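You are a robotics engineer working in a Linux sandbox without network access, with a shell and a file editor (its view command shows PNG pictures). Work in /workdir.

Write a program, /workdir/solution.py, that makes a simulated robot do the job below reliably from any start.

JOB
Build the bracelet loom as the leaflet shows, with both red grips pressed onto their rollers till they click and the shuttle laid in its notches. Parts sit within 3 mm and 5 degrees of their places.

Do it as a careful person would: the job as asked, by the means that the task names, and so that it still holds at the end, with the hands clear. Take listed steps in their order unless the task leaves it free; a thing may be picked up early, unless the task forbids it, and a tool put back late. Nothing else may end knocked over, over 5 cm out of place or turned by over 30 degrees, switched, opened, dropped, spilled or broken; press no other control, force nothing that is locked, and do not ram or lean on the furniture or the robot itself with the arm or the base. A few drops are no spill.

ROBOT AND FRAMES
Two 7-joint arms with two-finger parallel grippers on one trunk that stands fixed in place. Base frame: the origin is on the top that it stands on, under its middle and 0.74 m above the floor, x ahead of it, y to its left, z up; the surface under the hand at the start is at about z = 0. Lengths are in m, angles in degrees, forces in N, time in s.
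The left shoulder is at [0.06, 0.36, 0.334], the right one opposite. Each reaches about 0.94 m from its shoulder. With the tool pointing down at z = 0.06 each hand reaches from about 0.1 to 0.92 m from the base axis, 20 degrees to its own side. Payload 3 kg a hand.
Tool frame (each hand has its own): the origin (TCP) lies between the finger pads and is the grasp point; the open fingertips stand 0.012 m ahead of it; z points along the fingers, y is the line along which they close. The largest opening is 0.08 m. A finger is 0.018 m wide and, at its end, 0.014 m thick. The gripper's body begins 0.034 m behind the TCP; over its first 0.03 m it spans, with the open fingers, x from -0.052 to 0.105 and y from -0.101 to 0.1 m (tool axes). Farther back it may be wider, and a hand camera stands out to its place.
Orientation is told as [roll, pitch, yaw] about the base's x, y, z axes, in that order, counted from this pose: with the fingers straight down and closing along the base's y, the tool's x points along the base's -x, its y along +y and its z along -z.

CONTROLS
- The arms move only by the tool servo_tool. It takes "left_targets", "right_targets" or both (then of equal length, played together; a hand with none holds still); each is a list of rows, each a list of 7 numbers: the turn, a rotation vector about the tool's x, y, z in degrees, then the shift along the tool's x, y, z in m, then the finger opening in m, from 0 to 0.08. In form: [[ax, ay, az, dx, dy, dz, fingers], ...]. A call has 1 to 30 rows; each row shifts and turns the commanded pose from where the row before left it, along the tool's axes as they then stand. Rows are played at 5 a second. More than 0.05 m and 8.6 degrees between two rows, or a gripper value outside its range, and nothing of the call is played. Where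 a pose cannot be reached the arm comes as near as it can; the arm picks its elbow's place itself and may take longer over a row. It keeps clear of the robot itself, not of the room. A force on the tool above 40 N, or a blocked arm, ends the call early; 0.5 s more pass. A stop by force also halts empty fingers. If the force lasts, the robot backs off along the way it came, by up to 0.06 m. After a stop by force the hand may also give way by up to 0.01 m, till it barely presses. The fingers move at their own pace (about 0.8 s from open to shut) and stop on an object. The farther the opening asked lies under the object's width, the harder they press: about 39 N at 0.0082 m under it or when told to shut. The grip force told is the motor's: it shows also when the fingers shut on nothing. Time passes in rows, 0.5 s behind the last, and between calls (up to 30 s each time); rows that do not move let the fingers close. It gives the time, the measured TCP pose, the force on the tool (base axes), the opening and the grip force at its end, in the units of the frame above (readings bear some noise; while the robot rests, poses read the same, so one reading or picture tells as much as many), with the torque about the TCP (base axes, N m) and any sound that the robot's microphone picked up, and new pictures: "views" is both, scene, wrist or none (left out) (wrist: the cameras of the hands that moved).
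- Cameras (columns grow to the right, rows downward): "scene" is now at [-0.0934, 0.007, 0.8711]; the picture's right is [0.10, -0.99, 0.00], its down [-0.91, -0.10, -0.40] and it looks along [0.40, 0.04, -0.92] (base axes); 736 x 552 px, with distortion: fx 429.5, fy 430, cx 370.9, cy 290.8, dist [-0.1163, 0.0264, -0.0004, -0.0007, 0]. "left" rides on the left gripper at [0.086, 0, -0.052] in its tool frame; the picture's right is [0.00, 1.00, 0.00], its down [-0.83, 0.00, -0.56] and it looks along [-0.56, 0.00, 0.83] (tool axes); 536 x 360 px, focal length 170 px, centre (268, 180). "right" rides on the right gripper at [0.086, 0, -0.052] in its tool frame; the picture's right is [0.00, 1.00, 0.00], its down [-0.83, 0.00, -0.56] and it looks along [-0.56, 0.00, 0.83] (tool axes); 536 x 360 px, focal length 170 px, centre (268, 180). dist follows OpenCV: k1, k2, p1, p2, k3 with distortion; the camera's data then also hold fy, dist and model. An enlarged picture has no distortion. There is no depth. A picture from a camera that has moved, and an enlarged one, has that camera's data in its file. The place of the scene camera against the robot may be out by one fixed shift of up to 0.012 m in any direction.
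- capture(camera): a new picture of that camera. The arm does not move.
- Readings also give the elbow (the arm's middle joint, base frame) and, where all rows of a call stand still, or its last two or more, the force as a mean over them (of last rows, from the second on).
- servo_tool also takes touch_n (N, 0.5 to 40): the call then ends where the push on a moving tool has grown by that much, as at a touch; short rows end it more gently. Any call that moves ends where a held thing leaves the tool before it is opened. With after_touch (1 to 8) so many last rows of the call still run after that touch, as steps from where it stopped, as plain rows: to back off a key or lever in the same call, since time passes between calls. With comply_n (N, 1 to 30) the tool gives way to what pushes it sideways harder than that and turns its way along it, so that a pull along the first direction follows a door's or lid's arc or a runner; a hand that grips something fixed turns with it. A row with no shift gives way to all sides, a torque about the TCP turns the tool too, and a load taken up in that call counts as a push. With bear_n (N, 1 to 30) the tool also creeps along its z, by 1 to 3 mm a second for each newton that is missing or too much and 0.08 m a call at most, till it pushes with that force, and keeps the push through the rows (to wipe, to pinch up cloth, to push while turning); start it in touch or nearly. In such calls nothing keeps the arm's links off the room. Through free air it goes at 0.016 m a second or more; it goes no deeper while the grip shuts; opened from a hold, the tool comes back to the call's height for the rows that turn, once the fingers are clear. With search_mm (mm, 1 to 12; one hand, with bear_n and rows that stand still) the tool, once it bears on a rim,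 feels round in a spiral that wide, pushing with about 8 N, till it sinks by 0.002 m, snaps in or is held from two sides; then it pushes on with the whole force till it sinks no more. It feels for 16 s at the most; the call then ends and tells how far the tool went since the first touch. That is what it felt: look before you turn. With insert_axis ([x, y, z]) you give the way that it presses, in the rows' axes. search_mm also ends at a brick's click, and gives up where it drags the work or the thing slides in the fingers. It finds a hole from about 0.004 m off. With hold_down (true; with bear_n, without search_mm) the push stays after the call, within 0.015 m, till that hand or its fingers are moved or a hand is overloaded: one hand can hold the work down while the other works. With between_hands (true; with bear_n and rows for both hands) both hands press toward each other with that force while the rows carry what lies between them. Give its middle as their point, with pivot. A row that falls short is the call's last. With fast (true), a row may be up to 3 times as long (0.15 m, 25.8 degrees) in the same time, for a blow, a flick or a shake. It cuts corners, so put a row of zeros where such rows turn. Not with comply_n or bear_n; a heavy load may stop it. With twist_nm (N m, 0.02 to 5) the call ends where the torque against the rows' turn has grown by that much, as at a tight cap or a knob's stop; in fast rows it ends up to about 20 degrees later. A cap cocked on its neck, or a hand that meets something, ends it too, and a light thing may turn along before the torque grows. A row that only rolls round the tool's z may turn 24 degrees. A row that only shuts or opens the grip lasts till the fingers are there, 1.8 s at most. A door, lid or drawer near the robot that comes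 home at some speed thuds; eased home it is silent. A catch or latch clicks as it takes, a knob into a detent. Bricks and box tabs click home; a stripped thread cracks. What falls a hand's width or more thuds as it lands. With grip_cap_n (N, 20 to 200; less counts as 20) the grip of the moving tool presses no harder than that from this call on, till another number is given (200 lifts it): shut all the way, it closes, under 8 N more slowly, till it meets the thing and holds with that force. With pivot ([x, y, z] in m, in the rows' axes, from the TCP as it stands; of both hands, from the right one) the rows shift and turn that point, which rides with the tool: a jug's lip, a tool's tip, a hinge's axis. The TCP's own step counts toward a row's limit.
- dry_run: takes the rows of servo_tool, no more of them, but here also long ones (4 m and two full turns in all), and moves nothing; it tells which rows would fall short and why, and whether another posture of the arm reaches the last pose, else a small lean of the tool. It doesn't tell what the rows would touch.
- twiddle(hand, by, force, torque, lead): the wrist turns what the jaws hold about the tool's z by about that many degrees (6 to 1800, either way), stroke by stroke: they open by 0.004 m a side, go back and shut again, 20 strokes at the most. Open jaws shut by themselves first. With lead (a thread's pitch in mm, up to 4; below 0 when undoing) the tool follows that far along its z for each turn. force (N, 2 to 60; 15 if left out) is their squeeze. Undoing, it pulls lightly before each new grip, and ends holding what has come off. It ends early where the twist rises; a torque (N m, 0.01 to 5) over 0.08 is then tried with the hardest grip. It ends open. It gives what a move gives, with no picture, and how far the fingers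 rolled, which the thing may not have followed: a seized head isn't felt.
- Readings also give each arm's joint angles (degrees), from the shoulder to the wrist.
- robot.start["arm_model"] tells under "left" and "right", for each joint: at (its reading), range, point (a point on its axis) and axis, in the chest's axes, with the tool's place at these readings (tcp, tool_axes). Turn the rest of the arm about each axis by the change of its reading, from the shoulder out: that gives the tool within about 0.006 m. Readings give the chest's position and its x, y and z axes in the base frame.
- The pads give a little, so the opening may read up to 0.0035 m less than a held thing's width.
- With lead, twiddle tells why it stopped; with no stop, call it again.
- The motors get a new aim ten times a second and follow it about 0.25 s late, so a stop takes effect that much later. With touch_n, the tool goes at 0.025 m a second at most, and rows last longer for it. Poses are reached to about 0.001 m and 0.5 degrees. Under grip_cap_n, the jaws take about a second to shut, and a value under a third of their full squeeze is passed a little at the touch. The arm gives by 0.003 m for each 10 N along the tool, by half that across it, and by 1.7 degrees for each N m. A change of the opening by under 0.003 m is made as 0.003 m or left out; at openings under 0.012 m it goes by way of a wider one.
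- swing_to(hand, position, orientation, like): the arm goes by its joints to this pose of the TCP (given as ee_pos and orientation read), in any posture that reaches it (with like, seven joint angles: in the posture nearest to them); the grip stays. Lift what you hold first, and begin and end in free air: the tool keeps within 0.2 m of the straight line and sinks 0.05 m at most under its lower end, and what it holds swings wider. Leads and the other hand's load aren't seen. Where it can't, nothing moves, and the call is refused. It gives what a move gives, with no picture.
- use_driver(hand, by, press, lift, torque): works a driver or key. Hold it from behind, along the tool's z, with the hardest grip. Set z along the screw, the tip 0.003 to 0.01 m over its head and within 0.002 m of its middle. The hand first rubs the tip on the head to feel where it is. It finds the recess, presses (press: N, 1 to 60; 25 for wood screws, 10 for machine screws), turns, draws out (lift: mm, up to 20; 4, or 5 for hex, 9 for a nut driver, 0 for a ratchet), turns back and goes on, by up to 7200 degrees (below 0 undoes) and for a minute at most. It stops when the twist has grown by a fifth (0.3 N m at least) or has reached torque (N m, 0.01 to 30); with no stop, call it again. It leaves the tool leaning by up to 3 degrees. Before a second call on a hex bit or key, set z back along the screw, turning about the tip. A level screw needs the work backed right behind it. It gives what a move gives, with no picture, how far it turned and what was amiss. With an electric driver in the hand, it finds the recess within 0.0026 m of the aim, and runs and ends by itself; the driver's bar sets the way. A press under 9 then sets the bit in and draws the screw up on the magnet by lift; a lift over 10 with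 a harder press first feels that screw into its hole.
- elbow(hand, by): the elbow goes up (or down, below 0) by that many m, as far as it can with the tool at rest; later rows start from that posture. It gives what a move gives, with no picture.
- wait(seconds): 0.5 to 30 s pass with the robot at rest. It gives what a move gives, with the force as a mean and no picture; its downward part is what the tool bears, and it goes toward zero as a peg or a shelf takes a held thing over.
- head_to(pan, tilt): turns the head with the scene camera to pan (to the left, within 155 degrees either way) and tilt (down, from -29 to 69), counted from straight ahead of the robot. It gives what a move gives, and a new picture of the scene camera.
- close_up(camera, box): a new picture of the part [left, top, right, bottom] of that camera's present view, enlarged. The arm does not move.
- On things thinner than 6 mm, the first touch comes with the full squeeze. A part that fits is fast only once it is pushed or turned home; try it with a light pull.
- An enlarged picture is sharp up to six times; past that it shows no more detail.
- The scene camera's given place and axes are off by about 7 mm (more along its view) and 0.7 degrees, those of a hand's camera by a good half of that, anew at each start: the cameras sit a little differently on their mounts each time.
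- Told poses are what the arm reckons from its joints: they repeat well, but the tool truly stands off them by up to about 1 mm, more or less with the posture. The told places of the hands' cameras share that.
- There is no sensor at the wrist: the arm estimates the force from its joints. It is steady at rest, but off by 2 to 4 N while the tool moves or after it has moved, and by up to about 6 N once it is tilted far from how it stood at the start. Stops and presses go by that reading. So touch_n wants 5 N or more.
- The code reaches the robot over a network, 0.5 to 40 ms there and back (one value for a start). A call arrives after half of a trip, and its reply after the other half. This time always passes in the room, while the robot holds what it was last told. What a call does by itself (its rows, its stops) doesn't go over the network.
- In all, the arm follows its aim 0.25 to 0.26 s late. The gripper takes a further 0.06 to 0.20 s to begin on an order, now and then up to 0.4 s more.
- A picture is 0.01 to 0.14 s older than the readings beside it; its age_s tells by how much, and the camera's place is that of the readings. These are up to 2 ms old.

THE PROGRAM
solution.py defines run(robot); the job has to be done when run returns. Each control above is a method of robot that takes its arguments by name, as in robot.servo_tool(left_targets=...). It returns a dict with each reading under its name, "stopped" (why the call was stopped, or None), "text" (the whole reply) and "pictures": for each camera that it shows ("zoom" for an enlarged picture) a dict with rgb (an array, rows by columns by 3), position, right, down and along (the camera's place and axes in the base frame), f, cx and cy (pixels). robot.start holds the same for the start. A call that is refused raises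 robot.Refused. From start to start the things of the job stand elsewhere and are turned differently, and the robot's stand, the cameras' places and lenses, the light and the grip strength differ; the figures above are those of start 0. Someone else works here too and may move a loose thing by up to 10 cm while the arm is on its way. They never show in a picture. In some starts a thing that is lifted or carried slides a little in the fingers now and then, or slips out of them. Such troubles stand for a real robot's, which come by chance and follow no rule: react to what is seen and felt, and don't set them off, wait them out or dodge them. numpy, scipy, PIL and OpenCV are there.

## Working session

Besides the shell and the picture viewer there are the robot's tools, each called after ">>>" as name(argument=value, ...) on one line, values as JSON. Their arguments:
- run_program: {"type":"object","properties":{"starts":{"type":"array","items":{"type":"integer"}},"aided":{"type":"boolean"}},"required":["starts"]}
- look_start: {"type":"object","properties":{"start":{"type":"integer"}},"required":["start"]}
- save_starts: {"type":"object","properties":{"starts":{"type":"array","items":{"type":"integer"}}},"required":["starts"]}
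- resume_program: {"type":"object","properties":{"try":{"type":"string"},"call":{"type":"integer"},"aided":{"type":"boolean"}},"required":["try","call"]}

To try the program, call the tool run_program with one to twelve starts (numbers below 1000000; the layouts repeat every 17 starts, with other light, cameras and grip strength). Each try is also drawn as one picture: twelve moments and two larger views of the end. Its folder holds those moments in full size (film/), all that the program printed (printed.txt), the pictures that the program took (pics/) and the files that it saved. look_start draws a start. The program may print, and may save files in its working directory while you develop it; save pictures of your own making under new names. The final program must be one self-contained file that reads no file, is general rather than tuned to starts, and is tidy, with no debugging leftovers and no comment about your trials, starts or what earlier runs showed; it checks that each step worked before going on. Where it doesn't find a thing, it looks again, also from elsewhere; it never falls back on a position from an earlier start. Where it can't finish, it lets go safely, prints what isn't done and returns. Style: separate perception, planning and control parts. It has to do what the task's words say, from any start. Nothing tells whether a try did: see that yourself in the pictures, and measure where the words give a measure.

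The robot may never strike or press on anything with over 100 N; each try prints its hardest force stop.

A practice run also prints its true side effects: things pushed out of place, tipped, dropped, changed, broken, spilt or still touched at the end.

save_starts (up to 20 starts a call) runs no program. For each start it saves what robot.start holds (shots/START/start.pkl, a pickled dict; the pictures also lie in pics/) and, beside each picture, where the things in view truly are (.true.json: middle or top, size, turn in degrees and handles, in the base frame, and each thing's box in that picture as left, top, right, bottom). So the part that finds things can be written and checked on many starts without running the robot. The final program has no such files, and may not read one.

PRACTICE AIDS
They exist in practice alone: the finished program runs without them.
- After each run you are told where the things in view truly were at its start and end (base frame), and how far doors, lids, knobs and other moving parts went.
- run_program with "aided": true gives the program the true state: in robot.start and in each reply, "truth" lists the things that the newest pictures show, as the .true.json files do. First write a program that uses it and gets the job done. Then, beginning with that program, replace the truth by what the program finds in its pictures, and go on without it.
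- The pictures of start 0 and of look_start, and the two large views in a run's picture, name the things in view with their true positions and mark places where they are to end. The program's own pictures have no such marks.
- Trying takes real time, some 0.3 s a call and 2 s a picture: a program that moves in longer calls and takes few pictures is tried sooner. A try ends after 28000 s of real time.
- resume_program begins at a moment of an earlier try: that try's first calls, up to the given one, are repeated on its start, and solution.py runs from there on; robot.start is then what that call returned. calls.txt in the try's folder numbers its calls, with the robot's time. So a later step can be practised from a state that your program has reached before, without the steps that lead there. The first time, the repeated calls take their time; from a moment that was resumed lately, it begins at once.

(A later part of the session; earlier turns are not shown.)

```bash
cd /workdir && sed -n 345,700p dev/p4_control.py
```

```text
        """Follows up the patches of a missing part's colour in a view, each from several sides."""
        world = self.world
        for kind in world.missing():
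            leads = patches(overview, unexplained(overview, kind.colour, world.bodies()), kind.shape.radius)
            for pixel, _ in itertools.islice(leads, 3):
                place = overview.on_plane(pixel, 0.03)
                around = place + (kind.shape.radius + 0.05) * ROUND
                views = self.views_of(around, (0, 0))
                self.arms.park()
                score, pose = world.locate([*views, self.view("scene", around)], kind, place)
                log("HUNTED", kind.name, len(views), round(score, 2), tw(pose), place, true_miss(self.rig, kind, pose))
                show(views, [Part(kind, pose)], world)
                if score > CONVINCING + 0.15 * (not views):
                    world.add(kind, pose)
                    break

    def search(self):
        """Looks over the table with the hands' cameras for as long as a part is missing."""
        for x, y in SEARCH_PLACES:
            for hand in (HANDS if y > 0 else HANDS[::-1]) if self.world.missing() else ():
                looks = plan_looks(self.arms.rooms()[hand], np.array([x, y, 0]), (0,), 0.3)
                if looks and not self.world.held(hand):
                    self.arms.send(hand, looks[0])
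                    self.rig.rest()
                    self.hunt(self.view(hand))
                    break

    def survey(self):
        """Brings the world up to date with the arms out of the way."""
        world = self.world
        self.arms.park()
        view = self.find_loom()
        for part in world.seated():
            if world.looks_disturbed(view, part):
                self.inspect(part)
        log("scene seats", *[round(float(part.last_agreement), 2) for part in self.world.seated()])
        overview = self.view("scene")
        for part in world.loose():
            if ColourSearch(overview, part.kind, world.bodies(part, *world.rests)).is_gone(part.local):
                log("gone", part.kind.name)
                world.forget(part)
        self.hunt(overview)
        self.search()

    def confirm(self, part, hand):
        """Measures a loose part anew with a hand's camera."""
        world, kind, view = self.world, part.kind, self.view(hand, padded(part.shape, part.local, 0.025))
        score, pose = world.try_lying(view, kind, part.local, world.bodies(part))
        log("confirm", part.kind.name, round(score, 2), tw(inverse(part.local) @ pose))
        if score < 0.7:
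            middle = apply(part.local, part.shape.middle)
            other_score, other_pose = world.identify(view, kind, middle, 0.02, world.bodies(part, *world.rests))
            log("identified", round(other_score, 2), tw(inverse(part.local) @ nearest_twin(kind, other_pose, part.local)))
            if other_score > score + 0.1:
                score, pose = other_score, nearest_twin(kind, other_pose, part.local)
        part.local = pose
        show([view], [part], world)
        if score < CONVINCING:
            world.forget(part)
            raise Setback(f"the {kind.name} is not where it was")

    def measure_hold(self, hand, views=None):
        """Measures how a part sits in a hand; False if the pictures do not show it there."""
        world, part = self.world, self.world.held(hand)
        views = views or [self.view(hand, padded(part.shape, part.pose(self.rig.state().tools), 0.025))]
        score = world.fit_held(views, hand)
        show(views, [part, world.base, *world.seated()], world)
        return score > LIKELY

    def measure_loom(self, cameras, points=None):
        """Measures where the loom stands, as the first camera has it; returns the views."""
        world, known, trials = self.world, self.world.base.local, []
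        views = [self.view(camera, points) for camera in cameras]
        for reaches, handicap in ((FINE, 0), (COARSE + FINE, 0.1)):
            world.base.local = known
            trials.append((world.fit_loom(views, reaches) - handicap, world.base.local))
            log("loom", round(trials[-1][0], 2), "base", tw(inverse(levelled(known)) @ world.base.local), "play", tw(views[-1].play.local))
            if trials[-1][0] > CONVINCING:
                break
        score, world.base.local = best_of(trials)
        if score < LIKELY:
            world.base.local = known
            raise Snag("the loom is not seen where it was")
        return views


class Hands:
    """What the hands do with the parts."""

    def __init__(self, rig, arms, eyes, world):
        self.rig, self.arms, self.eyes, self.world = rig, arms, eyes, world

    def is_empty(self, hand):
        return self.rig.opening(hand) < 2.5 * MM

    @contextlib.contextmanager
    def _working_at(self, stations):
        """Notes the hands' stations if the work there meets a snag, unless a part has slipped out."""
        try:
            yield
        except Snag:
            if not any(self.world.held(hand) and self.is_empty(hand) for hand in HANDS):
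                self.world.snags += [(hand, station.tool) for hand, station in stations.items()]
            raise

    def _close_on(self, hand, tool, width):
        """Goes the last stretch to a tool pose and shuts the fingers on something of a width."""
        rig = self.rig
        if not rig.play(hand, tool, touch_n=TOUCH):
            rig.settle(hand, tool)
        elif separation(rig.tool(hand), tool)[0] > 1.5 * MM:
            raise Snag(f"the {hand} hand touched something on its way in")
        miss = to_twist(inverse(tool) @ rig.tool(hand)) * (1, 0, 1, 0, 1, 0)
        rig.fingers(hand, 0)
        if abs(rig.opening(hand) + MM - width) > 3.5 * MM:
            raise Snag(f"the {hand} fingers did not close on the part")
        return tool @ from_twist(miss)

    def _release(self, hand, station):
        rig = self.rig
        rig.fingers(hand, station.opening)
        rig.glide(hand, *(station.lane.above(rig.aims[hand], height) for height in (0.014, HOVER)), stride=0.015)

    def take(self, part, hold):
        rig, hand, grasp, lane = self.rig, hold.hand, hold.grasp, hold.station.lane
        with self._working_at({hand: hold.station}):
            rig.fingers(hand, hold.station.opening)
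            self.arms.send(hand, hold.station.hover_joints)
            rig.rest()
            for height in (0.035, 0.033):
                self.eyes.confirm(part, hand)
                distance, angle = separation(part.local @ grasp.pose, hold.station.tool)
                if distance > 7 * MM or angle > 7:
                    raise Setback(f"the {part.kind.name} has been moved")
                rig.settle(hand, lane.above(part.local @ grasp.pose, height))
            tool = self._close_on(hand, part.local @ grasp.pose, grasp.width)
            aim = rig.aims[hand]
            if rig.play(hand, lane.above(aim, 0.02), touch_n=2 * TOUCH):
                rig.play(hand, aim, touch_n=TOUCH)
                raise Snag(f"the {part.kind.name} does not come along")
            self.world.grab(hand, part, inverse(tool) @ part.local, grasp.width)
            rig.glide(hand, lane.above(aim, HOVER), stride=0.012)

    def drag(self, part, plan):
        """Bears on a part with shut fingertips and draws it along; it then has to be found again."""
        rig, hand, start = self.rig, plan.hand, moved(plan.station.tool, -plan.stroke)
        with self._working_at({hand: plan.station}):
            rig.fingers(hand, 0)
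            self.arms.send(hand, plan.station.hover_joints)
            rig.glide(hand, moved(start, 0.02 * UP))
            self.world.forget(part)
            rig.play(hand, moved(start, -0.012 * UP), stride=2 * MM, touch_n=TOUCH)
            rig.play(hand, moved(rig.aims[hand], plan.stroke), stride=4 * MM, bear_n=TOUCH,
                     insert_axis=rig.downward(hand), touch_n=3 * TOUCH)
            rig.glide(hand, moved(rig.aims[hand], HOVER * UP), stride=0.015)

    def put_down(self, hand, station, pose):
        rig = self.rig
        with self._working_at({hand: station}):
            self.arms.send(hand, station.hover_joints)
            rig.rest()
            self.eyes.measure_hold(hand)
            part = self.world.held(hand)
            tool = self._tool_for(hand, pose, station)
            rig.glide(hand, station.lane.above(tool, 0.015))
            rig.settle(hand, moved(tool, 0.008 * UP))
            rig.play(hand, moved(rig.aims[hand], -0.016 * UP), stride=MM, touch_n=TOUCH)
            log("put", tw(inverse(tool) @ rig.tool(hand)))
            self.world.lay(part, pose)
            self._release(hand, station)

    def let_go(self, hand):
        """Lays whatever a hand holds on a free spot of the table, by touch alone."""
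        rig, part = self.rig, self.world.held(hand)
        joints = plan_let_go(self.arms.rooms()[hand], part.shape.radius)
        if joints is None:
            raise Setback(f"there is no room to put the {part.kind.name} down")
        self.arms.send(hand, joints)
        rig.play(hand, moved(rig.aims[hand], -rig.aims[hand][2, 3] * UP), stride=3 * MM, touch_n=TOUCH)
        self.world.forget(part)
        rig.fingers(hand, WIDEST)
        rig.glide(hand, moved(rig.aims[hand], HOVER * UP), stride=0.015)

    def hand_over(self, giver, plan):
        rig, world, taker, part = self.rig, self.world, OTHER[giver], self.world.held(giver)
        planned = world.in_hand(giver)
        rig.fingers(taker, min(WIDEST, plan.grasp.width + HANDOVER_SPARE))
        self.arms.travel(plan.postures)
        rig.rest()
        seen = self.eyes.measure_hold(giver)
        if not seen or separation(planned @ plan.grasp.pose, world.in_hand(giver) @ plan.grasp.pose)[0] > 4 * MM:
            raise Setback(f"the {part.kind.name} has slid in the fingers")
        pose, leaver = part.pose(rig.state().tools), taker
        try:
            tool = self._close_on(taker, pose @ plan.grasp.pose, plan.grasp.width)
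            world.grab(taker, part, inverse(tool) @ pose, plan.grasp.width)
            leaver = giver
        finally:
            rig.fingers(leaver, rig.finger_aims[leaver] or min(WIDEST, rig.opening(leaver) + HANDOVER_SPARE))
            rig.play(leaver, rig.aims[leaver] @ shift(z=-HANDOVER_STROKE), stride=0.012)

    def _tool_for(self, hand, pose, station):
        """The tool pose that puts the held part at a pose, if that is still near the planned one."""
        in_hand, kind = self.world.in_hand(hand), self.world.held(hand).kind
        tool = nearest_twin(kind, pose, station.tool @ in_hand) @ inverse(in_hand)
        distance, angle = separation(tool, station.tool)
        if distance > 7 * MM or angle > 4:
            raise Setback(f"the {kind.name} has slid in the fingers or its place has moved")
        return tool

    def _watcher(self, hand, seat, station):
        """A posture in which the other hand's camera watches the work, else the parked one."""
        loom = self.world.base.local
        rooms = [self.arms.room(OTHER[hand], self.world.held(hand), other_joints=joints)
                 for joints in (station.joints, station.hover_joints)]
        outside = -seat.depth * seat.way_in(loom)
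        points = apply(loom @ seat.pose, seat.kind.shape.probes) + outside
        joints = plan_watch(rooms, points, moved(station.tool, outside))
        return PARKED if joints is None else joints

    def _poise(self, hand, seat, station, cameras):
        """Lines the held part up just outside its seat; returns the tool's pose once it is in."""
        rig, world, part = self.rig, self.world, self.world.held(hand)
        for clearance in (0.012, 0.003, 0.002):
            poses = world.base.local @ seat.pose, part.pose(rig.state().tools)
            points = np.vstack([padded(part.shape, pose, 0.03) for pose in poses])
            if not self.eyes.measure_hold(hand, self.eyes.measure_loom(cameras, points)):
                raise Setback(f"the {part.kind.name} is not seen in the hand")
            tool = self._tool_for(hand, world.base.local @ seat.pose, station)
            outside = moved(tool, -(seat.depth + clearance) * seat.way_in(world.base.local))
            if separation(rig.aims[hand], outside)[0] > 5 * MM:
                rig.glide(hand, outside, touch_n=1.5 * TOUCH)
            rig.settle(hand, outside)
        return tool

    def _feel_in(self, hand, tool):
        """Lowers the held part until it bears, feeling for the way in; True if it got home."""
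        rig = self.rig

        def left():
            return rig.tool(hand)[2, 3] - tool[2, 3]

        for _ in range(3):
            before = left()
            rig.play(hand, moved(rig.aims[hand], -(before + 3.5 * MM) * UP), stride=2 * MM, touch_n=TOUCH)
            log("felt", round(left() * 1000, 2), tw(inverse(tool) @ rig.tool(hand)))
            if left() > HOME and not self.is_empty(hand):
                rig.play(hand, rig.aims[hand], rig.aims[hand], bear_n=10, search_mm=3,
                         insert_axis=rig.downward(hand))
                log("searched", round(left() * 1000, 2), tw(inverse(tool) @ rig.tool(hand)))
            if left() < HOME or left() > before - MM or self.is_empty(hand):
                break
        return left() < HOME

    def _slip_on(self, hand, seat, tool, cameras):
        """Slides a held grip onto its axle; True if it went on rather than shoved the loom."""
        rig, world, loom = self.rig, self.world, self.world.base.local
        direction = seat.way_in(loom)
        stroke = (tool - rig.tool(hand))[:3, 3] @ direction - 1.5 * MM
        rig.play(hand, moved(rig.aims[hand], stroke * direction), stride=2 * MM, touch_n=TOUCH)
        self.eyes.measure_loom(cameras, padded(GRIP.shape, loom @ seat.pose, 0.05))
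        miss = world.held(hand).pose(rig.state().tools) - world.base.local @ seat.pose
        log("slipped", miss[:3, 3] @ loom[:3, :3] * 1000)
        return np.linalg.norm(miss[:3, 3]) < seat.depth / 2

    def insert(self, hand, seat, station):
        rig, world, part = self.rig, self.world, self.world.held(hand)
        watcher, is_in = self._watcher(hand, seat, station), False
        cameras = [hand] if watcher is PARKED else [hand, OTHER[hand]]
        with self._working_at({hand: station}):
            rig.fingers(OTHER[hand], WIDEST)
            self.arms.travel({hand: station.hover_joints, OTHER[hand]: watcher})
            rig.rest()
            tool = self._poise(hand, seat, station, cameras)
            outside = moved(rig.aims[hand], -0.01 * seat.way_in(world.base.local))
            try:
                is_in = self._slip_on(hand, seat, tool, cameras) if seat.kind is GRIP else self._feel_in(hand, tool)
            finally:
                if not is_in:
                    rig.play(hand, outside, touch_n=2 * TOUCH)
            if not is_in:
                raise Snag(f"the {seat.name} does not go in")
        world.lay(part, world.base.local @ seat.pose)
        self._release(hand, station)
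        rig.rest()
        self.eyes.inspect(part, self.eyes.measure_loom(cameras, padded(part.shape, part.pose(), 0.03)))

    def squeeze(self, grip, plan):
        """Presses a grip home with one hand while the other bears against the axle's far end."""
        rig, world, loom, ready = self.rig, self.world, self.world.base.local, {}
        roller = padded(ROLLER.shape, loom @ grip.seat.pose @ inverse(GRIP_ON_ROLLER), 0.05)
        with self._working_at(plan.stations):
            for hand in HANDS:
                rig.fingers(hand, 0)
            self.arms.travel({hand: station.hover_joints for hand, station in plan.stations.items()})
            rig.rest()
            for hand, station in plan.stations.items():
                self.eyes.measure_loom([hand, OTHER[hand]], roller)
                ready[hand] = world.base.local @ inverse(loom) @ station.tool
            for hand in HANDS:
                rig.glide(hand, moved(ready[hand], 0.05 * UP), ready[hand], touch_n=TOUCH)
                rig.settle(hand, ready[hand])
            grip.clicked = self._press_together(ready, plan.directions)
            rig.nudge({hand: HOVER * UP for hand in HANDS}, 5)
            world.lay(grip, world.base.local @ grip.seat.pose)
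            if not grip.clicked:
                raise Snag(f"the {grip.seat.name} did not click")

    def _press_together(self, starts, directions):
        """Closes both hands in evenly, until there is a click, and draws them back; True if it came."""
        rig = self.rig
        clicks, aims, stride = rig.clicks, dict(rig.aims), STAND_OFF - MM
        for _ in range(25):
            gone = {hand: (rig.tool(hand) - starts[hand])[:3, 3] for hand in HANDS}
            closed = np.mean([gone[hand] @ directions[hand] for hand in HANDS])
            stopped = rig.nudge({hand: stride * direction + 0.5 * (closed * direction - gone[hand])
                                 for hand, direction in directions.items()})
            force, stride = -np.mean([rig.force(hand) @ directions[hand] for hand in HANDS]), MM
            log("squeeze", round(closed * 1000, 1), round(force, 1), [(gone[h] @ self.world.base.local[:3, :3] * 1000).round(1).tolist() for h in HANDS])
            if rig.clicks > clicks or stopped or force > FIRMEST:
                break
        rig.nudge({hand: (aims[hand] - rig.aims[hand])[:3, 3] + closed * direction
                   for hand, direction in directions.items()}, 5)
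        rig.nudge({hand: (aims[hand] - rig.aims[hand])[:3, 3] for hand in HANDS}, 3)
        return rig.clicks > clicks

    def slide_loom(self, side, route, end):
        """Takes the loom by a side and slides it over the table to a pose."""
        rig, world, hold = self.rig, self.world, route.first
        hand, held_at = hold.hand, side.local @ hold.grasp.pose
        with self._working_at({hand: hold.station}):
            rig.fingers(hand, hold.station.opening)
            self.arms.send(hand, hold.station.hover_joints)
            rig.rest()
            self.eyes.measure_loom([hand])
            rig.glide(hand, moved(world.base.local @ held_at, 0.04 * UP))
            self._close_on(hand, world.base.local @ held_at, hold.grasp.width)
            start, before = levelled(world.base.local), rig.tool(hand)
            steps = [moved(between(start, end, share) @ inverse(start) @ rig.aims[hand], MM * UP)
                     for share in np.linspace(0, 1, 25)]
            stopped = rig.play(hand, *steps, touch_n=3 * TOUCH)
            rig.play(hand, moved(rig.aims[hand], -4 * MM * UP), stride=MM, touch_n=TOUCH)
            world.base.local = levelled(rig.tool(hand) @ inverse(before) @ start)
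            self._release(hand, route.place)
            if stopped:
                raise Snag("the loom does not slide")
```

```bash
cd /workdir && cat dev/p5_job.py; cat dev/zdebug.py
```

```text
# ======================================================================================
# The job
# ======================================================================================

PATIENCE = 12
ASTRAY = 0.015


class Builder:
    """Works through the leaflet, always doing what is due by what it last saw."""

    def __init__(self, robot):
        self.rig, self.world = Rig(robot), World()
        self.arms = Arms(self.rig, self.world)
        self.eyes = Lookout(self.rig, self.arms, self.world)
        self.hands = Hands(self.rig, self.arms, self.eyes, self.world)
        self.has_bearings, self.site, self.slides = False, None, 0

    def get_bearings(self):
        if not self.world.base:
            for hand in HANDS:
                self.arms.rise(hand, 0.36)
            self.arms.park()
            self.eyes.calibrate()
        self.eyes.anchor_scene_camera()
        self.eyes.take_stock()
        self.has_bearings = True

    def best_site(self, start):
        """Where to slide the loom from a pose for the rollers and grips that are still to be done."""
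        world = self.world
        small = [part for part in world.loose() if not part.kind.rest]
        things = world.solids(world.base, *world.seated(), *small, *world.loose(SIDE))
        done = [part.seat for part in world.seated() if not part.awaits_click()]
        seats = [seat for seat in seats_of(ROLLER) + seats_of(GRIP) if seat not in done]
        site = plan_site(things, [(part.shape, part.local) for part in small], start, seats)
        for grip, seat in zip(world.loose(GRIP), seats_of(GRIP)):
            rooms = rooms_among(things + loom_solids(site.end, seats_before(seat)))
            route = plan_route(rooms, all_holds(rooms, GRIP, grip.local), seat, site.end)
            site.cost += (route.cost if route else DEAD_END_COST) / 2
        log("site", round(site.cost, 1), tw(inverse(site.start) @ site.end))
        return site

    def choose_site(self):
        """Plans the site unless the loom stands as planned; a bare base can be used either way round."""
        base, site = self.world.base, self.site
        if not site or min(displacement(BASE.shape, base.local, pose) for pose in (site.start, site.end)) > ASTRAY:
            twins = [IDENTITY] if self.world.seated() else BASE.twins
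            self.site = cheapest(self.best_site(base.local @ twin) for twin in twins)
            base.local = self.site.start

    def set_aside(self, rooms, kind, holds):
        seat = seats_of(kind)[0]
        loom = loom_solids(self.site.end, seats_before(seat))
        onward = all_holds(rooms_among(loom), kind, self.site.end @ seat.pose, seat.entry(self.site.end))
        return plan_staging(rooms, kind, holds, onward, loom)

    def deliver(self, hand, seats):
        """Brings the part in a hand a step nearer to one of the seats, or else sets it aside."""
        world, rooms, kind = self.world, self.arms.rooms(), self.world.held(hand).kind
        holds = [Hold(hand, world.grasp(hand), None, 0)] if self.eyes.measure_hold(hand) else []
        route = cheapest(plan_route(rooms, holds, seat, world.base.local) for seat in seats if seat.kind is kind)
        route = route or self.set_aside(rooms, kind, holds)
        log("deliver", kind.name, hand, route and (round(float(route.cost), 1), "lean", round(lean(route.place.tool)) if route.place else None, "stage" * (route.stage is not None)))
        if not route:
            self.hands.let_go(hand)
        elif route.handover:
            self.hands.hand_over(hand, route.handover)
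        elif route.stage is not None:
            self.hands.put_down(hand, route.place, route.stage)
        else:
            self.hands.insert(hand, route.seat, route.place)

    def draw_out(self, parts):
        """Draws one of some parts that cannot be gripped into the open; not far, if a rest may come along."""
        for part in parts:
            lengths = (0.025, 0.04) if touches(part, self.world.rests) else (0.025, 0.05, 0.1)
            plan = plan_drag(self.arms.rooms(part), part.kind, part.local, lengths)
            if plan:
                log("===== drag", part.kind.name, plan.hand, round(plan.cost, 1), (plan.stroke * 1000).round())
                return self.hands.drag(part, plan)
        raise Setback("the part that is due cannot be got at" if parts else "the part that is due is not found")

    def fit_next(self, seats, parts):
        """Takes the part that suits one of the seats best, bearing in mind what is then left."""
        world, kind, routes = self.world, seats[0].kind, {}
        for part in parts:
            rooms = self.arms.rooms(part)
            holds = all_holds(rooms, kind, part.local)
            routes |= {(part, seat): plan_route(rooms, holds, seat, world.base.local) for seat in seats}

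        def cost_with_rest(pair):
            rest = [route.cost if route else 2 * DEAD_END_COST
                    for other, route in routes.items() if not set(other) & set(pair)]
            return routes[pair].cost + 0.9 * min(rest, default=0)

        if not any(routes.values()):
            return self.clear_away(*parts)
        part, seat = min((pair for pair in routes if routes[pair]), key=cost_with_rest)
        hold = routes[part, seat].first
        log("=====", seat.name, hold.hand, round(routes[part, seat].cost, 1), "lean", round(lean(hold.station.tool)))
        self.hands.take(part, hold)
        self.deliver(hold.hand, [seat])

    def awkward_part(self):
        """A small part that would be hard to get at once the loom has grown beside it, or None."""
        world = self.world
        for part in (part for part in world.loose() if not part.kind.rest):
            seats = seats_of(part.kind)
            built_in = [other for seat in seats_before(seats[0]) for other in world.loose(seat.kind)]
            then = world.solids(part, world.base, *built_in) + loom_solids(self.site.end, seats_before(seats[-1]))
            now, later = (taking_cost(things, part.kind, part.local) for things in (world.solids(part), then))
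            log("awkward", part.kind.name, round(now, 1), round(later, 1))
            if later > now + REGRASP_COST:
                return part
        return None

    def blockers(self, parts):
        """The loose neighbours without which one of some parts could be gripped, the nearest first."""
        for part in parts:
            others = [other for other in self.world.loose() if other is not part]
            others.sort(key=lambda other: separation(other.local, part.local)[0])
            for group in (others[:1], others[1:2], others[:2]):
                if taking_cost(self.world.solids(part, *group), part.kind, part.local) < DEAD_END_COST:
                    yield from group

    def clear_away(self, *parts):
        """Brings one of some parts out to a free spot; failing that, what is in its way."""
        for part in itertools.chain(parts, self.blockers(parts)):
            rooms = self.arms.rooms(part)
            holds = all_holds(rooms, part.kind, part.local)
            if holds:
                route = self.set_aside(rooms, part.kind, holds)
                hold = route.first if route else cheapest(holds)
                log("===== clear", part.kind.name, hold.hand, bool(route))
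                self.hands.take(part, hold)
                return self.deliver(hold.hand, [])
        self.draw_out(parts)

    def slide_loom(self):
        world, end, options = self.world, self.site.end, []
        for part in world.loose():
            if not part.kind.rest and in_the_way([(part.shape, part.local)], world.base.local, end):
                return self.clear_away(part)
        rooms = self.arms.rooms(world.base, *world.seated())
        for side in world.seated(SIDE):
            route = plan_carry(rooms, SIDE, all_holds(rooms, SIDE, side.pose()), end @ side.local)
            options += [(route, side)] if route else []
        log("===== slide")
        self.slides += 1
        if options:
            route, side = min(options, key=lambda option: option[0].cost)
            self.hands.slide_loom(side, route, end)

    def press_home(self, grip):
        seat = self.world.base.local @ grip.seat.pose
        plan = plan_squeeze(self.arms.rooms(), grip.pose(), seat)
        if not plan:
            self.site = None
            raise Setback(f"the hands cannot get at the {grip.seat.name}")
        log("===== squeeze", grip.seat.name, round(plan.cost, 1))
        self.hands.squeeze(grip, plan)

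    def check_all(self):
        """Looks the finished loom over from several sides."""
        world = self.world
        views = self.eyes.views_of(padded(BASE.shape, moved(world.base.local, 0.04 * UP), 0.04), (0, 0))
        self.arms.park()
        for part in world.seated():
            self.eyes.inspect(part, views)

    def advance(self):
        """Does the next thing that is due; returns False when nothing is left."""
        world = self.world
        if not self.has_bearings:
            self.get_bearings()
        self.eyes.survey()
        self.choose_site()
        checkpoint(self)
        holders = [hand for hand in HANDS if world.held(hand)]
        waiting = [part for part in world.seated() if part.awaits_click()]
        seats, fallen = world.due_seats(), world.fallen_on_loom()
        due = world.loose(seats[0].kind) if seats else []
        off_site = displacement(BASE.shape, world.base.local, self.site.end) > ASTRAY
        if holders:
            self.deliver(holders[0], seats)
        elif off_site and len(world.seated(SIDE)) == 2 and not fallen and self.slides < 4:
            self.slide_loom()
        elif waiting:
            self.press_home(waiting[0])
        elif not seats:
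            self.check_all()
            return False
        elif set(fallen) & set(due):
            self.fit_next(seats, set(fallen) & set(due))
        elif fallen:
            self.clear_away(*fallen)
        elif not world.seated() and (part := self.awkward_part()):
            self.clear_away(part)
        else:
            self.fit_next(seats, world.uppermost(due))
        return True

    def recover(self):
        """Gets the hands clear after a setback."""
        rig, world = self.rig, self.world
        rig.rest()
        for hand in HANDS:
            if self.hands.is_empty(hand):
                if world.held(hand):
                    world.forget(world.held(hand))
            elif not world.held(hand) and rig.finger_aims[hand] == 0:
                rig.fingers(hand, min(WIDEST, rig.opening(hand) + 0.012))
            self.arms.rise(hand, 0.16, touch_n=2 * TOUCH)

    def give_up(self):
        world = self.world
        for hand in filter(world.held, HANDS):
            with contextlib.suppress(Setback):
                self.hands.let_go(hand)
        with contextlib.suppress(Setback):
            self.arms.park()
        undone = [f"the {seat.name} is not fitted" for seat in world.open_seats()]
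        undone += [f"the {part.seat.name} has not clicked" for part in world.seated() if part.awaits_click()]
        print("Not done:", "; ".join(undone) or "the finished loom could not be checked")

    def build(self):
        """Goes on until the loom is built or many steps in a row have brought it no further."""
        furthest, patience = 0, PATIENCE
        while patience:
            try:
                if not self.advance():
                    print("The loom is built.")
                    return
            except Setback as setback:
                print(f"Setback: {setback}")
                log("SETBACK", setback)
                with contextlib.suppress(Setback):
                    self.recover()
            done = sum(1 + part.clicked for part in self.world.seated())
            patience -= 1
            if done > furthest:
                furthest, patience, self.world.snags = done, PATIENCE, []
        self.give_up()


def run(robot):
    Builder(robot).build()


# ---- dev only ----
import pickle as _pk, time as _time, traceback as _tb
from PIL import Image as _Image
np.set_printoptions(suppress=True,linewidth=250,precision=3)
_LOG=open('log.txt','w'); _T0=_time.time(); _N=[0,0]; _B=[]
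def log(*a): print(*a,file=_LOG,flush=True)
def tw(T): t=to_twist(T); return np.r_[t[:3]*1000,np.degrees(t[3:])].round(2)
_call0=Rig._call
def _call(self,control,**k):
    _N[0]+=1
    try: r=_call0(self,control,**k)
    except Setback as e: log(f'  #{_N[0]}',control,'REFUSED',e); raise
    h=k.get('hand') or ('left' if 'left_targets' in k else 'right' if 'right_targets' in k else None)
    o={a:b for a,b in k.items() if not a.endswith('targets') and a not in('hand','position','orientation','like')}
    extra={a:b for a,b in r.items() if not a.startswith(('stopped','left_','right_','chest','head ','left joints','right joints')) and a not in('stopped','text','time_s','pictures','truth','taken')}
    if h and 'left_ee_pos' in r:
        log(f'  #{_N[0]} t{r["time_s"]}',control,h,len(k.get(h+'_targets',[])),o or '',r[h+'_ee_pos'],r[h+'_orientation'],'F',r[h+'_force'],'M',r[h+'_ft_torque'],'g',r[h+'_finger_gap'],'dq%.0f'%np.abs(self.joints(h)-k['like']).max() if 'like' in k else '','STOP '+r['stopped'].replace('; the commanded pose now lies on the row\'s line, as far along as the tool got','').replace('the force on the tool changed by as much as was asked','touch') if r['stopped'] else '',extra or '')
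    elif extra and control!='close_up': log(f'  #{_N[0]}',control,extra)
    if r.get('truth'): self.truth=r['truth']
    return r
Rig._call=_call
_view0=View.__init__
def _view(self,picture,camera,mount,cast,state):
    _view0(self,picture,camera,mount,cast,state); _N[1]+=1; self.id=_N[1]; self.camera=camera
    p=dict(picture); p['rgb']=cv2.imencode('.jpg',p['rgb'],[cv2.IMWRITE_JPEG_QUALITY,97,cv2.IMWRITE_JPEG_SAMPLING_FACTOR,cv2.IMWRITE_JPEG_SAMPLING_FACTOR_444])[1]
    with open('views.pkl','ab') as f: _pk.dump((self.id,p,camera,mount.local,cast,vars(state)),f)
    b=_B[0]
    with open('worlds.pkl','ab') as f: _pk.dump((self.id,snapshot(b) if b.world.base else None,getattr(b.rig,'truth',None)),f)
    log(f'  #{_N[0]} view',self.id,camera)
View.__init__=_view
def overlay(view,bodies,others=(),s=1.5,reach=0.001):
    im=cv2.resize(view.image.clip(0,255).astype('u1'),None,fx=s,fy=s,interpolation=cv2.INTER_CUBIC)
    for e in visible_edges([view],bodies,others):
        e.scan(reach); o,sc=e.match(np.zeros(len(e.points)))
        for p,c,r in zip(e.pixels,sc,e.rim):
            cv2.circle(im,tuple((((p+.5)*s-.5)*4).round().astype(int).tolist()),2,((0,255,0) if r else (0,255,255)) if c>(.25 if r else .12) else (255,0,0) if r else (255,128,0),-1,cv2.LINE_AA,2)
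    return im
def show(views,bodies,world):
    for v in views: _Image.fromarray(overlay(v,bodies,world.bodies())).save(f'o{v.id:03d}.jpg',quality=90)
def snapshot(b):
    w=b.world; name=lambda p: None if p.parent is None else 'base' if p.parent is w.base else p.parent.parent
    d=dict(base=w.base.local,site=b.site and vars(b.site),snags=w.snags,widths=w.widths,parts=[(p.kind.name,p.local,name(p),p.seat and p.seat.name,p.clicked) for p in w.parts],rests=[(r.shape is SIDE.rest,r.local) for r in w.rests],leaf=w.furniture[0].local,
      holds={h:f.local for h,f in w.holds.items()},mounts={c:m.local for c,m in b.eyes.mounts.items()},casts=b.eyes.casts,aims=b.rig.aims,fa=b.rig.finger_aims,
      pics={c:dict(p,rgb=np.broadcast_to(np.uint8(0),p['rgb'].shape[:2]+(0,))) for c,p in b.eyes.pictures.items()},n=_N[0])
    return d
def checkpoint(b):
    _pk.dump(snapshot(b),open(f'ck{_N[0]}.pkl','wb')); log('CHECKPOINT',_N[0],'cpu',round(_time.process_time()))
def restore(b,d):
    w=b.world; K={k.name:k for k,_ in KIT}; w.base=Body(BASE.shape,d['base']); w.furniture=[Body(LEAFLET.shape,d['leaf'])]
    w.parts=[Part(K[k],T,None if p is None else w.base if p=='base' else w.holds[p]) for k,T,p,*_ in d['parts']]
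    for p,r in zip(w.parts,d['parts']): p.seat=next((s for s in SEATS if s.name==r[3]),None); p.clicked=r[4]
    b.has_bearings=True; b.site=d['site'] and Site(**d['site']); w.snags=d.get('snags',[]); w.widths=d['widths']
    w.rests=[Body(SIDE.rest if s else COMB.rest,T) for s,T in d['rests']]
    for h in HANDS: w.holds[h].local=d['holds'][h]
    b.eyes.mounts={c:Correction() for c in d['mounts']}
    for c in d['mounts']: b.eyes.mounts[c].local=d['mounts'][c]
    b.eyes.casts=d['casts']; b.eyes.pictures=d['pics']; b.rig.aims=d['aims']; b.rig.finger_aims=d['fa']; _N[0]=d['n']
#END
def true_miss(rig,kind,pose):
    m=apply(pose,kind.shape.middle); c=[(np.array(t['centre'])-m,t) for t in getattr(rig,'truth',None) or [] if t['name'].split()[-1]==kind.name]
    if not c: return 'no truth'
    d,t=min(c,key=lambda x:np.linalg.norm(x[0])); return f"TRUEMISS {(d*1000).round(1)} z{t['centre'][2]} tilt{t['tilt']}"
_look0=Lookout.__init__
def _look(self,rig,arms,world):
    if 'CK' in globals(): self.rig,self.arms,self.world=rig,arms,world
    else: _look0(self,rig,arms,world)
Lookout.__init__=_look
_init0=Builder.__init__
def _init(self,robot):
    _B[:]=[self]; _init0(self,robot)
    if 'CK' in globals():
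        restore(self,CKS[min(CKS,key=lambda t:abs(t-robot.start['time_s']))]); r=self.arms.rise; self.arms.rise=lambda h,z,**k: z<.3 and r(h,z,**k)
Builder.__init__=_init
_print=print
def print(*a,**k):
    if 'file' in k: _print(*a,**k)
    elif not a[0].startswith('Setback'): _print(' '.join(a)[:60])
```

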